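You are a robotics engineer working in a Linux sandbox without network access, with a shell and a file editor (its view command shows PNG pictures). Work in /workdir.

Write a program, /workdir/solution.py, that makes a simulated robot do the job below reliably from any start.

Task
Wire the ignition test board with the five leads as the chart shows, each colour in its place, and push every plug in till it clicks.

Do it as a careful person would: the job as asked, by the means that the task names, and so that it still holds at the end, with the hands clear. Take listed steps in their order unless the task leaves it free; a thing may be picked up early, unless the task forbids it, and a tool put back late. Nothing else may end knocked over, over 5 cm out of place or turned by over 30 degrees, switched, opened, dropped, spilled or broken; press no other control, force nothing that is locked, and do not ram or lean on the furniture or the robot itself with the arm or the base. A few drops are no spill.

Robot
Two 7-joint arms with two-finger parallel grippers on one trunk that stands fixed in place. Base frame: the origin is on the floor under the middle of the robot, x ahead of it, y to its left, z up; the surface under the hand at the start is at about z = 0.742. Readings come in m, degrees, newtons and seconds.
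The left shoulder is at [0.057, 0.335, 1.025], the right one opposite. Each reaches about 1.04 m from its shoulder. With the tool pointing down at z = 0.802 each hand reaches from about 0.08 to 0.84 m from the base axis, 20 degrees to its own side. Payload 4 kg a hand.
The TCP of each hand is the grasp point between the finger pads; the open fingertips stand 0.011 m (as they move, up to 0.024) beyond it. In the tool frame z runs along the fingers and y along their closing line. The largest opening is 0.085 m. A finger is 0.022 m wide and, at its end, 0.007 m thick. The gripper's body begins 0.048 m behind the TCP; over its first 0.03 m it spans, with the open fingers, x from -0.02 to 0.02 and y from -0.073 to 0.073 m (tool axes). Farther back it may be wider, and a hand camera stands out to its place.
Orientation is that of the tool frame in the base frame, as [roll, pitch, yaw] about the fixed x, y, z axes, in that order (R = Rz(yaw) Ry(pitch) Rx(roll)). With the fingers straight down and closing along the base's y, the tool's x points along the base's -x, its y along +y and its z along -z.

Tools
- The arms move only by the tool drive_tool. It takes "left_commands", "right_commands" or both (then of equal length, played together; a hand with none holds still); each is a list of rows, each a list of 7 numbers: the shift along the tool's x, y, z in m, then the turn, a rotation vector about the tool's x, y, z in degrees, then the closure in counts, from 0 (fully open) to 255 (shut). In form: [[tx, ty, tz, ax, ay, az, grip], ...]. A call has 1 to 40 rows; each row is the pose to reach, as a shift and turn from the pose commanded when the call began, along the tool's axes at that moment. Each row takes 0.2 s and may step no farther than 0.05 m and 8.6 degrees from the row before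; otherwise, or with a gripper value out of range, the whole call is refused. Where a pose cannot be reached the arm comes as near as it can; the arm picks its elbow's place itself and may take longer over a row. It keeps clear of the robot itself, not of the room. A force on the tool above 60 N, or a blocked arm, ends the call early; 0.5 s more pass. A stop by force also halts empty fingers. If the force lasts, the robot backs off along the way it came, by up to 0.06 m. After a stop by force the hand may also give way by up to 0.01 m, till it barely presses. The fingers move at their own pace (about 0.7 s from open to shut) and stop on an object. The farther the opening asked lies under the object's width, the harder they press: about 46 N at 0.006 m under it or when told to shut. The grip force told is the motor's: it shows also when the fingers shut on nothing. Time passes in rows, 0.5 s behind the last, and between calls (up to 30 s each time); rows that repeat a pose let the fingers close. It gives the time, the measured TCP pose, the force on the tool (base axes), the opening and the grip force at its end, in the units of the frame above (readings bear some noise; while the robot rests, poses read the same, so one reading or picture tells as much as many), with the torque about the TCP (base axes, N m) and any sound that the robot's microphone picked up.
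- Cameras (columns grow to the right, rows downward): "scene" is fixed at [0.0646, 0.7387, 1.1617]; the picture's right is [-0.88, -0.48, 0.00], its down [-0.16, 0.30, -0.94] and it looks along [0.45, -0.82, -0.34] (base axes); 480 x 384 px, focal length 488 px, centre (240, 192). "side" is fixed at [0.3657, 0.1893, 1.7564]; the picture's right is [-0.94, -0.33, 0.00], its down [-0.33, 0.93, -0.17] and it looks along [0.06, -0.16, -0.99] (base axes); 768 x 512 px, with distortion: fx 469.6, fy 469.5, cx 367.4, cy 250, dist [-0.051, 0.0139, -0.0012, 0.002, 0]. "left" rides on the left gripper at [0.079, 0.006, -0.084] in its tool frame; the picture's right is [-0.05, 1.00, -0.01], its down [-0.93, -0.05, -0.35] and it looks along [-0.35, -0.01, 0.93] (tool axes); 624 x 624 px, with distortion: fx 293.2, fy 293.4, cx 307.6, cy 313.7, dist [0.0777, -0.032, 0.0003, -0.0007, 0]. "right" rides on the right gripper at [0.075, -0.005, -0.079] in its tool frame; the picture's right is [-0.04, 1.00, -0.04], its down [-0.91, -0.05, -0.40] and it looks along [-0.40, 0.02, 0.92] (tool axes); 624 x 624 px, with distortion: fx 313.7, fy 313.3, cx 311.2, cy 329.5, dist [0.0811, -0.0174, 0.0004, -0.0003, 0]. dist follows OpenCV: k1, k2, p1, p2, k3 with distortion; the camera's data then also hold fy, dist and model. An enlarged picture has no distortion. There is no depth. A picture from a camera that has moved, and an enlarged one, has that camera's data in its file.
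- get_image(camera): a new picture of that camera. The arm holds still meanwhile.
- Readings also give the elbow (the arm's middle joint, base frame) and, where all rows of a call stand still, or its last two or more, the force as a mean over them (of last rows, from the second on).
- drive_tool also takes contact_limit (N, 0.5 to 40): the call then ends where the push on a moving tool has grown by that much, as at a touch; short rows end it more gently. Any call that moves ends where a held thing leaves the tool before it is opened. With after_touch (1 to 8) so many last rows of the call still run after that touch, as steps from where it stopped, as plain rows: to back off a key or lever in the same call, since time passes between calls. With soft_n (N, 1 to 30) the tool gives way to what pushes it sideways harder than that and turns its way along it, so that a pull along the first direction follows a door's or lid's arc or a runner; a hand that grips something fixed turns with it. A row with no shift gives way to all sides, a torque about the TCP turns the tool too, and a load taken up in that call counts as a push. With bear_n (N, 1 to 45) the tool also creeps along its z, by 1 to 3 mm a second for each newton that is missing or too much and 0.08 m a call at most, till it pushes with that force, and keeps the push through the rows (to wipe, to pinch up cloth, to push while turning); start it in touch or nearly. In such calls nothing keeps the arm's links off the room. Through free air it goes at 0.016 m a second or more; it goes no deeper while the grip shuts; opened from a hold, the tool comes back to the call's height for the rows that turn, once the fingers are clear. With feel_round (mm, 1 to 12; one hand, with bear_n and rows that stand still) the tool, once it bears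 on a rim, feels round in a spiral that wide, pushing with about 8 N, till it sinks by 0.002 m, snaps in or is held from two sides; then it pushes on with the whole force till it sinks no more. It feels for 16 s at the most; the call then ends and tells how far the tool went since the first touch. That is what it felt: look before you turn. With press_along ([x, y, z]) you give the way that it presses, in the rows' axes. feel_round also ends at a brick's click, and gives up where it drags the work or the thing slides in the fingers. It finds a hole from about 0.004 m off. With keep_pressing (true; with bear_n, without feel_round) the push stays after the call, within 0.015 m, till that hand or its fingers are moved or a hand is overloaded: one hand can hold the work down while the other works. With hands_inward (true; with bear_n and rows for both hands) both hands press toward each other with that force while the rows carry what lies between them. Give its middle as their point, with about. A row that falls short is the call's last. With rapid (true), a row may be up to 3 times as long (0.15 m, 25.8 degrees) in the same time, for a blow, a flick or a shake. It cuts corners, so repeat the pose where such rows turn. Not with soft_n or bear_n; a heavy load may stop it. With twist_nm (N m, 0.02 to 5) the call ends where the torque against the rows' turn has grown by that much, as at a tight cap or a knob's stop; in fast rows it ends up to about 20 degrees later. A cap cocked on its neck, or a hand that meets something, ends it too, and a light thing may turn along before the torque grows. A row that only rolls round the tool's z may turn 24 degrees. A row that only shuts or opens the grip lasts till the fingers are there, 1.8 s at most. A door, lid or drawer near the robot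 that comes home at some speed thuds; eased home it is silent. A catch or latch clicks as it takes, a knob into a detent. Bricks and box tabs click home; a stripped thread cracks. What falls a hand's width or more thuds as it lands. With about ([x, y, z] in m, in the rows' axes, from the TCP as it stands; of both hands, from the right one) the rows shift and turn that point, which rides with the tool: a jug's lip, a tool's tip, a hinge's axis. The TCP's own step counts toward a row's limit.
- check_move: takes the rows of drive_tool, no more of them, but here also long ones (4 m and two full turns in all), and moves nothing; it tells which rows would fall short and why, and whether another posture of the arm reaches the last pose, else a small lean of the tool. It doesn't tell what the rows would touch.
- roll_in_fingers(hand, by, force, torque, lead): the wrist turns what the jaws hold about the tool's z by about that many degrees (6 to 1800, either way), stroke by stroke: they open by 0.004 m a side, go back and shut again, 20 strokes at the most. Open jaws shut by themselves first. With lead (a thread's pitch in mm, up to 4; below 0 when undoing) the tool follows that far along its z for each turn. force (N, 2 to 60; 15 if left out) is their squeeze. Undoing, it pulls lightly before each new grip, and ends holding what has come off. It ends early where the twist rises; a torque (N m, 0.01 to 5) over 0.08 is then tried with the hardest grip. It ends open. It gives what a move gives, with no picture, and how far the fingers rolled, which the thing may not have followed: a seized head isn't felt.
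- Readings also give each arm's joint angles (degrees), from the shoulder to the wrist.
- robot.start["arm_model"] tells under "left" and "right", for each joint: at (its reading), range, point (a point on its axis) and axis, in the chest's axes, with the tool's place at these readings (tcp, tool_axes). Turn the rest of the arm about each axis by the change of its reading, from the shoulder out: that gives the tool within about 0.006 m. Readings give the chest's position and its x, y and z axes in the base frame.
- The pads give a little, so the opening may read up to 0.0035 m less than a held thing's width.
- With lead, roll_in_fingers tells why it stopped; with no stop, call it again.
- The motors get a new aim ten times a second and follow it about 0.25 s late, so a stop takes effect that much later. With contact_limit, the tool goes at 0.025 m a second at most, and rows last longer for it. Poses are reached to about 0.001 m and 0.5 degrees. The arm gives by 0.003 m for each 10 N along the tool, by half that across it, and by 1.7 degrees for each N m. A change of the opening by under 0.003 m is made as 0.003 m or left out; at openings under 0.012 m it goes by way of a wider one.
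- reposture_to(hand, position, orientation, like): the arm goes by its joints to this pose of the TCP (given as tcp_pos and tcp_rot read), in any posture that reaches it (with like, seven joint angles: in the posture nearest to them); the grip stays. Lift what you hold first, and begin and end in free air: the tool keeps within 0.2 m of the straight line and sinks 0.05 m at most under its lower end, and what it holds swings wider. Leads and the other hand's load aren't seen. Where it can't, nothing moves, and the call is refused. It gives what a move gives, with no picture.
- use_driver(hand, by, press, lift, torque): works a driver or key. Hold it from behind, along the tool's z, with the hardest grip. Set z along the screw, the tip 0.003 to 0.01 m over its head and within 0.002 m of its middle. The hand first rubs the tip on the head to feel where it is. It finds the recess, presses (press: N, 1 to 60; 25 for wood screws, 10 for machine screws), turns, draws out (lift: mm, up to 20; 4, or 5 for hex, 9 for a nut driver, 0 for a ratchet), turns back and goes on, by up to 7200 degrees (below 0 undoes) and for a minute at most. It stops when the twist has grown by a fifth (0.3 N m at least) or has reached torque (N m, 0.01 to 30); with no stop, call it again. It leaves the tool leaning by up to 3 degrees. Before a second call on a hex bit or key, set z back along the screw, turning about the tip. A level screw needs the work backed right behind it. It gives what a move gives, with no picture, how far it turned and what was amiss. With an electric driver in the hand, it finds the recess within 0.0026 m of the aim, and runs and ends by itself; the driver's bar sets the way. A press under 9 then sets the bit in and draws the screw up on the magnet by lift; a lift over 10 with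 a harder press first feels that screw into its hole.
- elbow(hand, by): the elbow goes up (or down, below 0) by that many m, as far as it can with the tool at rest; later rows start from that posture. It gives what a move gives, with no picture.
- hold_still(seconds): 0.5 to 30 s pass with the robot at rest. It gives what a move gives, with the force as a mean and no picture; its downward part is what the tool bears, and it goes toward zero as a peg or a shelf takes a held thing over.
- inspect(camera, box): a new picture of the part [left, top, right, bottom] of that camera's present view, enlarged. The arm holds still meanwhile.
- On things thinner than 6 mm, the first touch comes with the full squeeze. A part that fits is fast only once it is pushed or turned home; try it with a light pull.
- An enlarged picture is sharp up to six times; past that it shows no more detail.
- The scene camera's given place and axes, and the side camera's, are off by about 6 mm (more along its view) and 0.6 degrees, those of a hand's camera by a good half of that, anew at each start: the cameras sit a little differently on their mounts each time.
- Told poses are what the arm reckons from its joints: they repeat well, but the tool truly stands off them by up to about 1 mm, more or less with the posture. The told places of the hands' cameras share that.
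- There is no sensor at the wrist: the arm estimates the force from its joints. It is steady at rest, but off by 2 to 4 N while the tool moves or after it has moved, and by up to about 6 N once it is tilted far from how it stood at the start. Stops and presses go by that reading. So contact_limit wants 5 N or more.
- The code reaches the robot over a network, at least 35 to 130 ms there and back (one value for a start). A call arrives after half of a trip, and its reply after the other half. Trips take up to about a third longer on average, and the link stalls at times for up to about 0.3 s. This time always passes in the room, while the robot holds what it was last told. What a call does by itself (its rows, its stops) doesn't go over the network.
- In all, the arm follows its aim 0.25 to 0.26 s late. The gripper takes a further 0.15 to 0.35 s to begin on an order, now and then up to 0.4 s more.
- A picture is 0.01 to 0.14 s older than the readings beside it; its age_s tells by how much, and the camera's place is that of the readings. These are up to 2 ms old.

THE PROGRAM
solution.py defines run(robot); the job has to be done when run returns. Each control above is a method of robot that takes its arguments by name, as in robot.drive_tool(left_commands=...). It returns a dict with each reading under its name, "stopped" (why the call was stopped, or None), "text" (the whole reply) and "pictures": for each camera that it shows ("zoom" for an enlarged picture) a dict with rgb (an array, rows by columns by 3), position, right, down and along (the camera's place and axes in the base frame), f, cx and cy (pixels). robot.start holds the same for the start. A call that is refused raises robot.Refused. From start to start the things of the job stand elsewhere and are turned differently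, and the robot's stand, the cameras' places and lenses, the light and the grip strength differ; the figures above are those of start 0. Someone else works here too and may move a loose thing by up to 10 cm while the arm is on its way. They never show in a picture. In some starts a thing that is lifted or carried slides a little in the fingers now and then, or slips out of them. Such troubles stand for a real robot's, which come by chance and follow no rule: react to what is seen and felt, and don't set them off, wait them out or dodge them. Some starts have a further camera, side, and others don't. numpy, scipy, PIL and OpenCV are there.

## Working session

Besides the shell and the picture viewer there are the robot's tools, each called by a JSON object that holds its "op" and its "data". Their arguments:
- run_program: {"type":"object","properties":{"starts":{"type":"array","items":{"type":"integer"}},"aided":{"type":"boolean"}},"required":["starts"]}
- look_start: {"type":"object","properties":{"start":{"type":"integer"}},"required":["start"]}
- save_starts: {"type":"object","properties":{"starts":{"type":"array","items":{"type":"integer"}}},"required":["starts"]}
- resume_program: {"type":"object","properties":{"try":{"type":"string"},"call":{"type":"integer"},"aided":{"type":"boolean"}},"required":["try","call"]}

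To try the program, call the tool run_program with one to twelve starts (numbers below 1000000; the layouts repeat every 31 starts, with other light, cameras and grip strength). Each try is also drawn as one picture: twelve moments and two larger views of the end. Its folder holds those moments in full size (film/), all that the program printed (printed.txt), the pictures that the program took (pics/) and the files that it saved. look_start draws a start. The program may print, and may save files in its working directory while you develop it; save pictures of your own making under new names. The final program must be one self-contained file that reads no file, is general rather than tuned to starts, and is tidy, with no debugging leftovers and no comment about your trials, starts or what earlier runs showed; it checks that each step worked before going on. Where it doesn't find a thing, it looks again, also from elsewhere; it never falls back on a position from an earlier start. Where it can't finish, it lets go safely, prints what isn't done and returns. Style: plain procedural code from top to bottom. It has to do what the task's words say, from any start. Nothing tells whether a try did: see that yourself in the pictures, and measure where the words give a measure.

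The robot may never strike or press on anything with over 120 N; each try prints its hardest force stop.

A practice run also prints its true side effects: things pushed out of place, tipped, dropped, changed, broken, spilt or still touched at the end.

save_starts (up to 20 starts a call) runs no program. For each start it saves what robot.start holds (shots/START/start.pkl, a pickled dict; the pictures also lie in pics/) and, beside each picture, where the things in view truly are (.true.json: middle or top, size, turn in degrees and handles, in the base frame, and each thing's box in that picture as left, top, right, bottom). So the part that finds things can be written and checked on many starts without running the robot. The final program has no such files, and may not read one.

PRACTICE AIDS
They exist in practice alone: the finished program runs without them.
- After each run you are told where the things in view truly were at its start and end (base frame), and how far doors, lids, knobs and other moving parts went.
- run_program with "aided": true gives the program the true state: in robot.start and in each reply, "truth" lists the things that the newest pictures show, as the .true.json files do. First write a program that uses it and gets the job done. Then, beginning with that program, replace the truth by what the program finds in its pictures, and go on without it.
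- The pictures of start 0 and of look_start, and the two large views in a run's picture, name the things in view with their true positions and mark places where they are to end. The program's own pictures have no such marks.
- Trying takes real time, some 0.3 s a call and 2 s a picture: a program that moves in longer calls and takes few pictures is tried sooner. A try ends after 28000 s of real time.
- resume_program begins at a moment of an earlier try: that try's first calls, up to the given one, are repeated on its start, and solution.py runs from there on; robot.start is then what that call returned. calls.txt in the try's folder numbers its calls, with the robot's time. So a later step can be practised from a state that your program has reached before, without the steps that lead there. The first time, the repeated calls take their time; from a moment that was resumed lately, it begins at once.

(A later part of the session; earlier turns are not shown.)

{"op": "run_program", "data": {"starts": [0,7], "aided": true}}

```text
start 0: the program ran to its end; ended at 672 s after 541 calls; force stops 0; side effects: none; picture: runs/007_start0/film.png
truly, at the start (base frame, m): red lead middle [0.447, 0.058, 0.745]; red plug middle [0.577, 0.094, 0.748], turned -74.0 degrees; red plug middle [0.536, 0.003, 0.748], turned -82.0 degrees; orange lead middle [0.367, -0.211, 0.745]; orange plug middle [0.503, -0.196, 0.748], turned -88.0 degrees; orange plug middle [0.452, -0.268, 0.748], turned -102.0 degrees; green lead middle [0.489, 0.264, 0.746]; green plug middle [0.597, 0.312, 0.748], turned -79.0 degrees; green plug middle [0.607, 0.261, 0.748], turned -78.0 degrees; blue lead middle [0.406, -0.11, 0.745]; blue plug middle [0.512, -0.047, 0.748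], turned -65.0 degrees; blue plug middle [0.511, -0.086, 0.748], turned -66.0 degrees; yellow lead middle [0.46, 0.251, 0.749]; yellow plug middle [0.548, 0.187, 0.749], turned -160.0 degrees; yellow plug middle [0.512, 0.144, 0.748], turned -128.0 degrees; ignition test board middle [0.664, -0.002, 0.823], turned -103.0 degrees
truly, at the end (base frame, m): red lead middle [0.438, 0.031, 0.745]; red plug middle [0.554, 0.017, 0.748], turned -96.0 degrees; red plug middle [0.543, 0.004, 0.748], turned -86.0 degrees; orange lead middle [0.472, -0.042, 0.757]; orange plug middle [0.567, -0.103, 0.772], turned -104.0 degrees; orange plug middle [0.581, -0.049, 0.772], turned -104.0 degrees; green lead middle [0.55, 0.094, 0.763]; green plug middle [0.591, -0.01, 0.772], turned -104.0 degrees; green plug middle [0.526, 0.038, 0.755], turned -72.0 degrees; blue lead middle [0.52, 0.103, 0.763]; blue plug middle [0.49, -0.017, 0.75], turned -2.0 degrees; blue plug middle [0.61, 0.069, 0.772], turned -104.0 degrees; yellow lead middle [0.502, 0.158, 0.754]; yellow plug middle [0.619, 0.108, 0.773], turned -103.0 degrees; yellow plug middle [0.501, 0.044, 0.749], turned -152.0 degrees; long head nut middle [0.57, 0.455, 0.766], turned -106.0 degrees
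[2, 3, 5, 6, 7]

start 7: the program ran to its end; ended at 650 s after 552 calls; force stops 0; side effects: none; picture: runs/007_start7/film.png
truly, at the start (base frame, m): red lead middle [0.402, 0.039, 0.734]; red plug middle [0.512, 0.069, 0.737], turned -109.0 degrees; red plug middle [0.503, -0.037, 0.737], turned -133.0 degrees; orange lead middle [0.427, -0.271, 0.734]; orange plug middle [0.506, -0.182, 0.737], turned -66.0 degrees; orange plug middle [0.553, -0.265, 0.737], turned -71.0 degrees; green lead middle [0.384, 0.237, 0.734]; green plug middle [0.496, 0.208, 0.737], turned -127.0 degrees; green plug middle [0.456, 0.138, 0.737], turned -147.0 degrees; blue lead middle [0.373, -0.152, 0.734]; blue plug middle [0.458, -0.088, 0.737], turned -87.0 degrees; blue plug middle [0.487, -0.119, 0.737], turned -79.0 degrees; yellow lead middle [0.319, 0.078, 0.734]; yellow plug middle [0.438, 0.117, 0.737], turned -114.0 degrees; yellow plug middle [0.408, -0.027, 0.737], turned -119.0 degrees; dowel sleeve middle [0.418, 0.423, 0.749], turned -48.0 degrees
truly, at the end (base frame, m): red lead middle [0.48, -0.049, 0.737]; red plug middle [0.603, -0.113, 0.74], turned -100.0 degrees; red plug middle [0.537, -0.064, 0.737], turned -85.0 degrees; orange lead middle [0.479, -0.143, 0.734]; orange plug middle [0.609, -0.086, 0.737], turned -86.0 degrees; orange plug middle [0.553, -0.258, 0.737], turned -124.0 degrees; green lead middle [0.458, -0.004, 0.737]; green plug middle [0.584, 0.024, 0.737], turned -77.0 degrees; green plug middle [0.419, 0.112, 0.738], turned -9.0 degrees; blue lead middle [0.458, 0.036, 0.74]; blue plug middle [0.515, -0.084, 0.737], turned 64.0 degrees; blue plug middle [0.592, 0.098, 0.737], turned 115.0 degrees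; yellow lead middle [0.446, 0.16, 0.735]; yellow plug middle [0.429, 0.043, 0.737], turned -160.0 degrees; yellow plug middle [0.574, 0.136, 0.737], turned -100.0 degrees; dowel sleeve middle [0.418, 0.423, 0.749], turned -48.0 degrees
[]
```

```bash
cd /workdir; head -75 runs/007_start0/log.txt | cut -c1-230 | sed 's/np.float64//g; s/  */ /g'
```

```text
[42] board [ 0.5988 -0.0131 0.7429 -12.8547 1.0073] err 0.1561 68 {'left': array([-0.0022, -0.0022, 0.0048, -0.0026, -0.0023, 0.0001, 0. , 0.0004, 0.0004]), 'right': array([-0.0016, 0.0046, 0.0029, -0.0031, 0.0029
[58] stop stopped in row 18 (left hand): the force on the tool changed by as much as was asked; the commanded pose now l
[58] touch left [0.4644 0.1263 0.7429] -0.0002 [-0.5 0.9 0.2]
[64] stop stopped in row 17 (right hand): the force on the tool changed by as much as was asked; the commanded pose now 
[64] touch right [ 0.4735 -0.1486 0.7429] -0.0004 [ 1.8 -1. 1.3]
[71] scene [('r', (1.39)), ('r', (1.39)), ('o', (1.39)), ('o', (1.39)), ('y', (1.39)), ('y', (1.39)), ('g', (1.39)), ('g', (1.39)), ('b', (1
[71] TAKE green [0.6033 0.2587 0.749 9.6453 0. 0. ] 5 left 4.2376
[80] close [(array([ 0.6048, 0.2596, 0.7483, 11.5892, -0.0249, -2.8817]), (1.39), (0.89))]
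[80] truth [([0.597, 0.312, 0.748], 11.0, 90), ([0.607, 0.261, 0.748], 12.0, 90)]
[80] grip {'cost': 0.2242, 'blocked': 0.0, 'shift': 0.0, 'opening': 0.0245, 'depth': 0.0038, 'tilt': 3.9751, 'yaw': 11.5892}
[83] again [-0.3893 0.478 0.035 ] -0.1651 0.8417
[85] down [ 0.3461 -0.0199 -0.0187] [0.9 0.4 1. ]
[86] width 0.0122
[89] held [-1.434 -0.12 20.0723] pin [-29.5768 -0.1399 21.9498] lean 3.8168 was [-0.9887 -0. 20.0626] 3.9249 support 0.9423
[91] socket [4] [ 0.0912 0.0886 0.0027 -0.0003] 0.0001
[93] held [-0.4089 0.3927 18.6037] pin [-28.6129 0.3862 18.3192] lean -0.5779 was [-1.434 -0.12 20.0723] 3.8168 support 0.5439
[98] stop stopped in row 7 (left hand): the force on the tool changed by as much as was asked; the commanded pose now li
[98] entered -0.0002 [-0.9 -0.4 1.3]
[101] socket [4] [-0.1998 0.1022 -0.0039 0.001 ] 0.0001
[103] held [ 0.9434 -0.3451 17.3965] pin [-27.2589 -0.7212 17.5841] lean 0.3812 was [-0.4089 0.3927 18.6037] -0.5779 support 0.5000
[108] stop stopped in row 7 (left hand): the force on the tool changed by as much as was asked; the commanded pose now li
[108] entered -0.0013 [-2. 1. 0.1]
[111] socket [4] [ 0.102 -0.2784 0.001 -0.0007] 0.0001
[113] held [ 0.8984 -0.0637 18.3216] pin [-25.7958 -0.4376 27.4225] lean 18.8260 was [ 0.9434 -0.3451 17.3965] 0.3812 support 0.4634
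[118] stop stopped in row 7 (left hand): the force on the tool changed by as much as was asked; the commanded pose now li
[118] entered -0.0008 [-0.7 -0.5 0. ]
[121] stop stopped in row 4 (left hand): the force on the tool changed by as much as was asked; the commanded pose now li
[123] put down
[129] scene [('r', (1.39)), ('o', (1.39)), ('o', (1.39)), ('y', (1.39)), ('g', (1.39)), ('b', (1.39)), ('b', (1.36)), ('o', (1.34)), ('g', (
[129] TAKE green [ 0.5459 0.2676 0.749 47.1452 0. 0. ] 5 left 4.3070
[138] close [(array([ 0.5451, 0.2682, 0.7481, 49.349 , 0.238 , -2.1471]), (1.39), (0.93))]
[138] truth [([0.546, 0.271, 0.748], 49.0, 90), ([0.525, 0.004, 0.76], -27.0, 90)]
[138] grip {'cost': 0.2295, 'blocked': 0.0, 'shift': 0.0, 'opening': 0.0244, 'depth': 0.0035, 'tilt': 4.238, 'yaw': 49.349}
[141] again [-1.0789 0.6587 0.0929] -0.0064 0.9580
[144] down [ 0.361 0.1043 -0.0791] [ 0.6 -0.2 1.3]
[145] width 0.0122
[148] held [-2.4769 -0.039 19.9612] pin [-30.6111 0.0189 21.9626] lean 4.0689 was [-1.501 -0. 20.5171] 3.8620 support 0.9231
[150] socket [4] [ 0.1081 -0.0856 0.0023 -0.0006] 0.0001
[152] held [-2.0647 -0.2953 20.0703] pin [-30.2677 -0.1964 20.4326] lean 0.7359 was [-2.4769 -0.039 19.9612] 4.0689 support 0.5263
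[155] entered 0.0056 [-7.2 3.9 4.7]
[155] push 5.6 [-7.9 2.2 4.7]
[156] push 7.3 [-6.5 0.8 3.4]
[157] push 8.0 [-9.5 1.3 4.4]
[158] push 8.0 [-9.7 1.1 3.1]
[159] push 8.1 [-11.1 2.3 3.6]
[160] push 8.0 [-14. 2.8 4.6]
[161] push 8.1 [-15.2 2.5 4.6]
[162] push 8.1 [-17.9 3.4 5.9]
[163] push 8.4 [-18.7 4.8 6.6]
[164] push 9.1 [-19.3 4.7 6.4]
[165] push 9.0 [-20.1 4.9 5.5]
[166] push 9.1 [-23. 5.7 6.4]
[167] push 9.1 [-24.6 5.2 6.5]
[168] push 9.1 [-26.8 5.8 7.2]
[169] push 9.2 [-27.8 5.3 7.1]
[170] push 9.2 [-28.6 6. 6.4]
[171] push 9.2 [-29.5 5.4 6.7]
[172] heard snap
[172] push 14.7 [-21.5 3.4 3. ]
[182] scene [('o', (1.39)), ('o', (1.39)), ('b', (1.39)), ('b', (1.39)), ('o', (1.34)), ('g', (1.34)), ('g', (1.31)), ('y', (1.31)), ('o', (
[182] TAKE blue [ 0.5082 -0.0869 0.749 24.6447 0. 0. ] 3 left 3.6922
[191] close [(array([ 0.5084, -0.0873, 0.7483, 23.9471, 0.184 , -2.3845]), (1.39), (0.95))]
[191] truth [([0.512, -0.047, 0.748], 25.0, 90), ([0.511, -0.086, 0.748], 24.0, 90)]
[191] grip {'cost': 0.7174, 'blocked': 0.2755, 'shift': 0.0, 'opening': 0.0204, 'depth': 0.0038, 'tilt': 4.184, 'yaw': 23.9471}
[194] again [-0.9944 0.4493 0.0865] -0.0625 0.8487
[199] down [ 0.193 0.2597 -0.0751] [ 1.6 0.6 -0.7]
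[200] width 0.0122
[203] held [-1.8586 -0.1133 21.1288] pin [-29.9938 -0.092 23.1177] lean 4.0436 was [-0.967 -0. 21.3538] 4.1160 support 0.9245
[205] socket [2] [-0.1861 -0.0001 -0.0045 0.0024] 0.0001
[207] held [-0.625 -0.1399 20.0822] pin [-28.83 -0.1051 20.2345] lean 0.3094 was [-1.8586 -0.1133 21.1288] 4.0436 support 0.3774
[211] put down
[217] scene [('o', (1.39)), ('o', (1.39)), ('b', (1.39)), ('b', (1.38)), ('o', (1.34)), ('g', (1.34)), ('o', (1.25)), ('g', (1.25)), ('y', (
[217] TAKE blue [0.5302 0.0824 0.754 9.6471 0. 0. ] 3 left 3.1495
[226] close [(array([ 0.5333, 0.0818, 0.7502, 6.5762, -8.2164, 0.9695]), (1.38), (0.81))]
[226] truth [([0.496, -0.037, 0.749], -56.0, 89), ([0.536, 0.083, 0.75], 7.0, 82)]
```

```bash
cd /workdir && ls && cat build.sh && wc -l src/* dev/* && cat src/00_head.py src/10_motion.py src/20_camera.py
```

```text
__pycache__
build.sh
dev
mont.py
pics
runs
shots
solution.py
src
start0
v
#!/bin/bash
# ./build.sh dev|final
cd /workdir
if [ "$1" = final ]; then cat src/*.py | grep -v '#DEV$' > solution.py; else cat src/*.py dev/wrap.py > solution.py; fi
cat src/*.py dev/wrap.py > dev/sol.py
python3 -m py_compile solution.py
    38 src/00_head.py
   178 src/10_motion.py
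    83 src/20_camera.py
   194 src/30_board.py
   308 src/40_leads.py
   211 src/50_grip.py
   115 src/60_insert.py
    60 src/90_main.py
    36 dev/base.py
    12 dev/calls.py
    42 dev/cam.py
    27 dev/col.pkl
    37 dev/colstat.py
  1227 dev/sol.py
    40 dev/wrap.py
  2608 total
"""Wire the ignition test board as its chart shows.

The hand cameras find the row of sockets, are calibrated on it and read the chart. Each plug
is then measured from several sides, gripped across its body, lined up with its socket and
pushed in, step by step, till it clicks. Plugs that can't be gripped are first drawn clear.
"""
import cv2
import numpy as np
from scipy import ndimage
from scipy.optimize import least_squares
from scipy.spatial import cKDTree
from scipy.spatial.transform import Rotation

SIDES = {"left": 1.0, "right": -1.0}
OTHER = {"left": "right", "right": "left"}
UP = np.array([0.0, 0.0, 1.0])
HUES = {"red": 2.0, "orange": 25.0, "yellow": 49.0, "green": 124.0, "blue": 221.0}
COLOURS = list(HUES)

# Shapes in metres at nominal size; the true size follows from the sockets' spacing.
SOCKETS = np.array([260, 190, 120, 80, 40, 0, -40, -95, -135, -190, -230]) / 1000
SOCKET_HEIGHT = 0.030
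BODY_HALF, BODY_RADIUS, BODY_ROUND = 0.013, 0.006, 0.002
PIN_LENGTH, PIN_RADIUS = 0.015, 0.0018
TAIL_LENGTH, TAIL_RADII = 0.010, (0.0042, 0.003)
CORD_RADIUS = 0.0018
CORD_LENGTH = 0.34
ROUGH_TABLE_Z = 0.742
# The case, its battery, its other parts and the chart, in the board's frame: (from, to).
BOARD_BOXES = np.array([[[0.0, -0.262, -1], [0.12, 0.322, 0.066]],
                        [[0.035, -0.255, -1], [0.11, -0.15, 0.16]],
                        [[0.045, -0.15, -1], [0.11, 0.30, 0.125]],
                        [[0.17, -0.25, -1], [0.40, 0.35, 0.32]]])

# The robot.
FINGERTIP, PAD_HALF, PAD_THICK = 0.0238, 0.011, 0.007
WRIST_TO_TCP, WRIST_REACH = 0.31, 0.722
POSTURE = [-35, 30, -55, 100, -145, -60, -40]


# ---------------------------------------------------------------- moving

def heading(yaw, pitch=0.0):
    yaw, pitch = np.radians(yaw), np.radians(pitch)
    return np.array([np.cos(yaw) * np.cos(pitch), np.sin(yaw) * np.cos(pitch), np.sin(pitch)])


def wrap(angle):
    return (angle + 180.0) % 360.0 - 180.0


def yaw_of(direction):
    return np.degrees(np.arctan2(direction[1], direction[0]))


def frame(yaw, pitch=0.0, roll=0.0):
    """Axes with x along the heading (pitch raises it), y to its left and z up."""
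    return Rotation.from_euler("ZYX", [yaw, -pitch, roll], degrees=True).as_matrix()


def tool_axes(yaw, tilt):
    """Fingers down and closing across the heading; the hand leans back by tilt."""
    return frame(yaw, tilt) @ np.diag([-1.0, 1.0, -1.0])


def turn_between(first, second):
    return Rotation.from_matrix(first.T @ second).as_rotvec(degrees=True)


def pose_of(job, hand):
    reading = job["reading"]
    axes = Rotation.from_euler("xyz", reading[hand + "_tcp_rot"], degrees=True).as_matrix()
    return np.array(reading[hand + "_tcp_pos"], float), axes


def force_of(job, hand):
    return np.array(job["reading"][hand + "_contact_force"], float)


def row_to(origin, pose, grip):
    shift = origin[1].T @ (pose[0] - origin[0])
    return [*shift.tolist(), *turn_between(origin[1], pose[1]).tolist(), grip]


def drive(job, hand, poses, step=0.04, **options):
    """Go through the poses on straight lines. False if the arm was stopped."""
    path = [job["aim"][hand]]
    for point, axes in poses:
        begin, begin_axes = path[-1]
        turn = turn_between(begin_axes, axes)
        count = int(np.ceil(max(np.linalg.norm(point - begin) / step, np.linalg.norm(turn) / 8, 1)))
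        for part in np.arange(1, count + 1) / count:
            turned = Rotation.from_rotvec(turn * part, degrees=True).as_matrix()
            path.append((begin + (point - begin) * part, begin_axes @ turned))
    for first in range(1, len(path), 40):
        piece = path[first:first + 40]
        rows = [row_to(job["aim"][hand], pose, job["grip"][hand]) for pose in piece]
        job["reading"] = job["robot"].drive_tool(**{hand + "_commands": rows}, **options)
        job["heard"] += str(job["reading"].get("heard", ""))
        if job["reading"]["stopped"]:
            job["aim"][hand] = pose_of(job, hand)
            return False
        job["aim"][hand] = piece[-1]
    return True


def is_at(job, hand, pose):
    point, axes = pose_of(job, hand)
    return (np.linalg.norm(point - pose[0]) < 0.004
            and np.linalg.norm(turn_between(axes, pose[1])) < 1.5)


def move(job, hand, poses, step=0.04, **options):
    """A drive through free air. False if the hand didn't arrive."""
    for way in (poses, poses[-1:]):
        if not drive(job, hand, way, step, **options):
            return False
        if is_at(job, hand, poses[-1]):
            return True
        job["aim"][hand] = pose_of(job, hand)
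    return False


def trim(job, hand, point, offset, within):
    """Correct the hand's place till the tool's point at offset stands at point."""
    for _ in range(3):
        tcp, axes = pose_of(job, hand)
        error = point - tcp - axes @ offset
        if np.linalg.norm(error) < within:
            return
        drive(job, hand, [(job["aim"][hand][0] + 0.8 * error, job["aim"][hand][1])])


def closure(opening):
    return int(np.clip(np.interp(opening, [0, 0.0215, 0.0353, 0.085], [255, 190, 150, 0]), 0, 255))


def set_opening(job, hand, opening):
    job["grip"][hand] = closure(opening)
    drive(job, hand, [job["aim"][hand]] * 2)
    return job["reading"][hand + "_width"]


def stretch(job, hand, pose):
    """How far the wrist is from the shoulder."""
    return np.linalg.norm(pose[0] - WRIST_TO_TCP * pose[1][:, 2] - job["shoulder"][hand])


def can_follow(job, hand, poses):
    rows = [row_to(job["aim"][hand], pose, job["grip"][hand]) for pose in poses]
    try:
        return "fall short" not in job["robot"].check_move(**{hand + "_commands": rows})["text"]
    except job["robot"].Refused:
        return False


def rest_pose(hand):
    return np.array([0.44, 0.42 * SIDES[hand], ROUGH_TABLE_Z + 0.28]), tool_axes(0, 0)


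def reset_posture(job, hand):
    """Take the posture with the wrist turned over, which lets the hand turn far both ways."""
    for x, y, z in ((0.44, 0.36, 0.30), (0.38, 0.30, 0.34), (0.48, 0.25, 0.34)):
        try:
            job["reading"] = job["robot"].reposture_to(
                hand=hand, position=[x, y * SIDES[hand], ROUGH_TABLE_Z + z],
                orientation=[180, 0, 180], like=POSTURE)
        except job["robot"].Refused:
            continue
        job["aim"][hand] = pose_of(job, hand)
        return True
    return False


def is_cramped(job, hand):
    joints = job["reading"][hand + "_joint angles"]
    return joints[1] < 3 or not -140 < joints[2] < 30 or joints[5] > 0


def within_reach(job, hand, pose):
    """The pose, drawn toward the shoulder as far as the arm's length asks."""
    point, axes = pose
    while stretch(job, hand, (point, axes)) > WRIST_REACH - 0.005:
        point = point - 0.002 * heading(yaw_of(point - job["shoulder"][hand]))
    return point, axes


def raised(job, hand, pose, height):
    return within_reach(job, hand, (np.maximum(pose[0], [-9, -9, height]), pose[1]))


def travel(job, hand, pose):
    """Bring the empty hand to a pose, over all that stands on the table."""
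    clear = ROUGH_TABLE_Z + 0.215
    if stretch(job, hand, pose) > WRIST_REACH:
        return False
    for again in (True, False):
        way = [raised(job, hand, job["aim"][hand], clear), raised(job, hand, pose, clear), pose]
        yaws = [yaw_of(-axes[:, 0]) for _, axes in way[:2]]
        if abs(yaws[0] - yaws[1]) > 120:
            way.insert(1, ((way[0][0] + way[1][0]) / 2, tool_axes(np.mean(yaws), 0)))
        if not is_cramped(job, hand) and can_follow(job, hand, way) and move(job, hand, way):
            return True
        if again:
            move(job, hand, [raised(job, hand, job["aim"][hand], clear + 0.05)])
            reset_posture(job, hand)
    log('travel failed', hand, pose[0])  #DEV
    return False


def rest(job, hand):
    if not is_at(job, hand, rest_pose(hand)):
        travel(job, hand, rest_pose(hand))
        if job["reading"][hand + "_joint angles"][2] < -95:
            reset_posture(job, hand)
            move(job, hand, [rest_pose(hand)])


# ---------------------------------------------------------------- pictures

def place_camera(view, correction):
    """Set the view's pose from the told one and the correction of the camera's mount."""
    position, axes = view["told"]
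    view["position"] = position + correction[:3] @ axes + correction[6:]
    view["axes"] = Rotation.from_rotvec(correction[3:6]).as_matrix() @ axes


def look(job, hand, box=None):
    """A picture of a hand's camera, or an enlarged part of it."""
    if box is None:
        picture = job["robot"].get_image(camera=hand)["pictures"][hand]
    else:
        picture = job["robot"].inspect(camera=hand, box=[int(v) for v in box])["pictures"]["zoom"]
    return as_view(job, hand, picture)


def as_view(job, hand, picture):
    left, _, right = np.linalg.svd(np.array([picture["right"], picture["down"], picture["along"]]))
    view = {"hand": hand, "rgb": np.asarray(picture["rgb"]),
            "told": (np.array(picture["position"], float), left @ right),
            "focal": np.array([picture["f"], picture.get("fy", picture["f"])]),
            "centre": np.array([picture["cx"], picture["cy"]]) - 0.5,
            "dist": np.array(picture.get("dist", np.zeros(5)), float)}
    place_camera(view, job["correction"][hand])
    view["tool"] = pose_of(job, hand)
    view["opening"] = job["reading"][hand + "_width"]
    return view


def project(view, points):
    local = (np.asarray(points) - view["position"]) @ view["axes"].T
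    depth = np.maximum(local[..., 2], 1e-4)
    x, y = local[..., 0] / depth, local[..., 1] / depth
    k1, k2, p1, p2 = view["dist"][:4]
    r2 = np.minimum(x * x + y * y, 2.5)
    grow = 1 + k1 * r2 + k2 * r2 * r2
    bent = np.stack([x * grow + 2 * p1 * x * y + p2 * (r2 + 2 * x * x),
                     y * grow + 2 * p2 * x * y + p1 * (r2 + 2 * y * y)], -1)
    return bent * view["focal"] + view["centre"]


def on_plane(view, pixels, point, normal):
    """Where the pixels' rays meet a plane."""
    flat = (np.reshape(pixels, (-1, 1, 2)) - view["centre"]) / view["focal"]
    if len(flat):
        flat = cv2.undistortPoints(flat, np.eye(3), view["dist"])
    rays = np.c_[flat.reshape(-1, 2), np.ones(len(flat))] @ view["axes"]
    return view["position"] + rays * ((point - view["position"]) @ normal / (rays @ normal))[:, None]


def pixels_per_metre(view, point):
    return view["focal"][0] / max((point - view["position"]) @ view["axes"][2], 0.02)


def look_at(job, hand, point, radius):
    """An enlarged picture of what lies within radius of a point."""
    view = dict(job["camera"][hand])
    tcp, axes = pose_of(job, hand)
    view["told"] = tcp + axes @ view["mount"][0], view["mount"][1] @ axes.T
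    place_camera(view, job["correction"][hand])
    size = min(view["rgb"].shape[:2])
    half = int(np.clip(radius * pixels_per_metre(view, point), size / 12, size / 2))
    middle = np.clip(project(view, point), half, size - half).astype(int)
    return look(job, hand, [*(middle - half), *(middle + half)])


def pick_pixels(image, pixels, outside):
    """The image's values at the nearest pixels."""
    x, y = np.moveaxis(np.rint(np.clip(pixels, -5, 5000)).astype(int), -1, 0)
    inside = (x >= 0) & (y >= 0) & (x < image.shape[1]) & (y < image.shape[0])
    return np.where(inside, image[y * inside, x * inside], outside)


def disc(size):
    return cv2.getStructuringElement(cv2.MORPH_ELLIPSE, (int(size) | 1,) * 2)


def nearest_colour(hue):
    return np.argmin([np.abs(wrap(hue - middle)) for middle in HUES.values()], axis=0)
```

```bash
cd /workdir && cat src/30_board.py
```

```text
# ---------------------------------------------------------------- the board and its chart
# A board is [x, y, z, yaw, size]: the foot of its middle socket, and the way plugs go in.

def from_board(board, local):
    """Base frame point of (into the board, to the left, up from the table)."""
    return board[:3] + np.asarray(local, float) @ frame(board[3]).T


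def to_board(board, points):
    return (np.asarray(points) - board[:3]) @ frame(board[3])


def socket_points(board):
    return from_board(board, board[4] * np.array([[0, along, SOCKET_HEIGHT] for along in SOCKETS]))


def find_holes(view):
    """Pixels of small dark ovals that stand alone on a plain, pale ground."""
    grey = cv2.GaussianBlur(view["rgb"].astype(np.float32).mean(2), (0, 0), 0.7)
    ground = cv2.morphologyEx(grey, cv2.MORPH_CLOSE, np.ones((61, 61), np.uint8))
    count, labels, stats, centres = cv2.connectedComponentsWithStats(
        (grey < 0.55 * ground).astype(np.uint8))
    circle = np.array([heading(a)[:2] for a in range(0, 360, 12)])
    holes = []
    for label in range(1, count):
        x, y, wide, high, area = stats[label]
        if area < 6 or max(wide, high) > 58 or area < 0.5 * wide * high:
            continue
        rows, columns = np.nonzero(labels[y:y + high, x:x + wide] == label)
        spread, axes = np.linalg.eigh(np.cov(columns, rows) + np.eye(2) / 12)
        radii = 2 * np.sqrt(spread)
        if radii[1] > 2.6 * radii[0] or area < 0.8 * np.pi * radii.prod():
            continue
        ring = np.vstack([centres[label] + circle * (radii * k + 2) @ axes.T for k in (1.4, 2.0)])
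        around = pick_pixels(grey, ring, 0)
        pale = np.median(around)
        if around.min() < 0.8 * pale or pale < 0.7 * ground[y, x]:
            continue
        patch = np.s_[max(y - 2, 0):y + high + 2, max(x - 2, 0):x + wide + 2]
        weight = np.clip((0.75 - grey[patch] / pale) / 0.35, 0, 1)
        if weight.max() > 0.5:
            row, column = ndimage.center_of_mass(weight)
            holes.append([column + patch[1].start, row + patch[0].start])
    return np.reshape(holes, (-1, 2))


def match_row(views, height, least):
    """Find the sockets' spacing among the holes seen from one place, taken at a given height."""
    found = [(view, pixel) for view in views for pixel in find_holes(view)]
    if len(found) < least:
        return None, []
    spots = np.array([on_plane(view, pixel, height * UP, UP)[0, :2] for view, pixel in found])
    tree, best = cKDTree(spots), (0, None, None)
    for first, second in ((0, 6), (1, 7), (2, 8), (3, 9), (4, 10), (1, 5), (5, 9)):
        span = SOCKETS[first] - SOCKETS[second]
        steps = (spots[:, None] - spots[None]) / span
        size = np.linalg.norm(steps, axis=2)
        for i, j in zip(*np.nonzero((size > 0.75) & (size < 1.3) & (steps[..., 1] > 0.5 * size))):
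            middle = spots[j] - SOCKETS[second] * steps[i, j]
            miss = tree.query(middle + SOCKETS[:, None] * steps[i, j])[0]
            score = np.clip(1 - (miss / 0.006) ** 2, 0, 1).sum()
            if score > best[0]:
                best = score, middle, steps[i, j]
    score, middle, along = best
    if score < least - 1:
        return None, []
    miss, nearest = cKDTree(middle + SOCKETS[:, None] * along).query(spots)
    size = np.linalg.norm(along)
    board = np.array([*middle, height - SOCKET_HEIGHT * size, yaw_of(along) - 90, size])
    return board, [(*found[k], nearest[k]) for k in np.nonzero(miss < 0.005)[0]]


def match_holes(view, board, within):
    """The (view, pixel, socket) of each hole that lies where the board has a socket."""
    holes = find_holes(view)
    if not len(holes):
        return []
    spots = on_plane(view, holes, board[:3], heading(board[3]))
    miss, nearest = cKDTree(spots).query(socket_points(board))
    return [(view, holes[nearest[k]], k) for k in np.nonzero(miss < within)[0]]


def hole_errors(board, sightings):
    """By how many millimetres each sighting misses its socket."""
    points = socket_points(board)
    return np.concatenate([(project(view, points[k]) - pixel) * 1000 / pixels_per_metre(view, points[k])
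                           for view, pixel, k in sightings])


def adjust(job, board, sightings):
    """Fit the board and the mounts of both cameras to the sightings; gives the error left."""
    views = list({id(view): view for view, _, _ in sightings}.values())
    spread = np.array([0.004] * 3 + [0.007] * 3 + [0.0006] * 3)

    def errors(values):
        job["board"] = values[:5].copy()
        job["correction"] = {"left": values[5:14] * spread, "right": values[14:] * spread}
        for view in views:
            place_camera(view, job["correction"][view["hand"]])
        return np.r_[hole_errors(values[:5], sightings) / 0.2, values[5:]]

    fit = least_squares(errors, np.r_[board, np.zeros(18)], loss="soft_l1", f_scale=2, x_scale="jac")
    return np.percentile(np.abs(errors(fit.x)[:-18]), 90) * 0.2


def survey(job, hand):
    """Look for the row of sockets, from further places if need be."""
    rest(job, OTHER[hand])
    job["grip"][hand] = 0
    for x, y, z, yaw in ((0.38, 0.06, 0.22, 0), (0.46, -0.08, 0.24, 0), (0.46, 0.25, 0.24, 0),
                         (0.40, 0.10, 0.28, -20)):
        point = np.array([x, y * SIDES[hand], ROUGH_TABLE_Z + z])
        if travel(job, hand, (point, tool_axes(yaw * SIDES[hand], 28))):
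            views = [look(job, hand, [left, 190, left + 240, 430]) for left in (0, 192, 384)]
            board, sightings = match_row(views, ROUGH_TABLE_Z + SOCKET_HEIGHT, 8)
            if board is not None:
                return board, sightings
    return None, []


def find_board(job):
    """Find the board, and calibrate the cameras by seeing its sockets from many sides."""
    sightings = []
    for hand in SIDES:
        board, seen = survey(job, hand)
        if board is None:
            return False
        sightings += seen
    if adjust(job, board, sightings) > 1.5:
        return False
    for hand in reversed(SIDES):
        rest(job, OTHER[hand])
        board = job["board"]
        arrived = False
        for yaw, tilt, back, height in ((0, -5, 0.07, 0.16), (45, 15, 0.12, 0.13), (0, 30, 0.05, 0.14),
                                        (-45, 15, 0.12, 0.13), (0, 10, 0.05, 0.08)):
            point = from_board(board, [0, 0.08 * SIDES[hand], height] - back * heading(yaw))
            pose = within_reach(job, hand, (point, tool_axes(board[3] + yaw, tilt)))
            arrived = move(job, hand, [pose]) if arrived else travel(job, hand, pose)
            middle = from_board(board, [0, 0.08 * SIDES[hand], SOCKET_HEIGHT])
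            sightings += match_holes(look_at(job, hand, middle, 0.11), board, 0.012)
    error = adjust(job, job["board"], sightings)
    log('board', job['board'], 'err', error, len(sightings), job['correction'])  #DEV
    return error < 0.8


def chart_dots(view):
    """The chart's row of terminals in a picture, as pixels from the board's left to its right."""
    bright = cv2.GaussianBlur(view["rgb"].max(2).astype(np.float32), (0, 0), 0.7)
    paper = cv2.morphologyEx(bright, cv2.MORPH_CLOSE, np.ones((41, 41), np.uint8))
    dark = cv2.morphologyEx((bright < 0.42 * paper).astype(np.uint8), cv2.MORPH_OPEN, disc(7))
    _, _, stats, dots = cv2.connectedComponentsWithStats(dark)
    wide, high, area = stats[:, 2:].T
    keep = (area > 0.6 * wide * high) & (np.maximum(wide, high) < np.minimum(1.7 * np.minimum(wide, high), 35))
    dots, area = dots[keep], area[keep]
    for i in range(len(dots)):
        for j in np.nonzero(dots[:, 0] > dots[i, 0] + 150)[0]:
            along = (dots[j] - dots[i]) / np.linalg.norm(dots[j] - dots[i])
            in_row = np.abs((dots - dots[i]) @ [-along[1], along[0]]) < 3
            in_row &= np.abs(np.log(area / np.sqrt(area[i] * area[j]))) < 0.6
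            if in_row.sum() == len(SOCKETS):
                return dots[in_row][np.argsort(-dots[in_row, 0])], np.sqrt(area[in_row].mean() / np.pi)
    return None, 0


def read_chart(job):
    """The two sockets of each colour, from the lines that leave the chart's terminals."""
    board = job["board"]
    hand = "left" if board[1] > 0 else "right"
    rest(job, OTHER[hand])
    for back, left, radius in ((0.02, 0.04, 0.24), (0.05, 0.0, 0.32), (0.0, 0.09, 0.27)):
        pose = from_board(board, [-back, left, 0.31]), tool_axes(board[3], 40)
        if not travel(job, hand, within_reach(job, hand, pose)):
            continue
        view = look_at(job, hand, from_board(board, [0.23, left, 0.16]), radius)
        dots, size = chart_dots(view)
        if dots is None:
            continue
        along = (dots[0] - dots[-1]) / np.linalg.norm(dots[0] - dots[-1])
        below = np.array([along[1], -along[0]])
        patch = np.array([a * along + b * below for a in np.linspace(-1.6, 1.6, 25) for b in (1.8, 2.3, 2.8)])
        ends = {colour: [] for colour in COLOURS}
        for socket, dot in enumerate(dots):
            rgb = np.stack([pick_pixels(view["rgb"][..., k], dot + size * patch, 0) for k in range(3)], -1)
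            paper = np.median(rgb[np.argsort(rgb.min(1))[-20:]], axis=0) + 1
            hue, saturation, value = cv2.cvtColor((rgb / paper).astype(np.float32)[None], cv2.COLOR_RGB2HSV)[0].T
            line = (saturation > 0.45) & (value > 0.35)
            if line.sum() >= 6:
                ends[COLOURS[np.bincount(nearest_colour(hue[line])).argmax()]].append(socket)
        if all(len(sockets) == 2 for sockets in ends.values()):
            return ends
    return None
```

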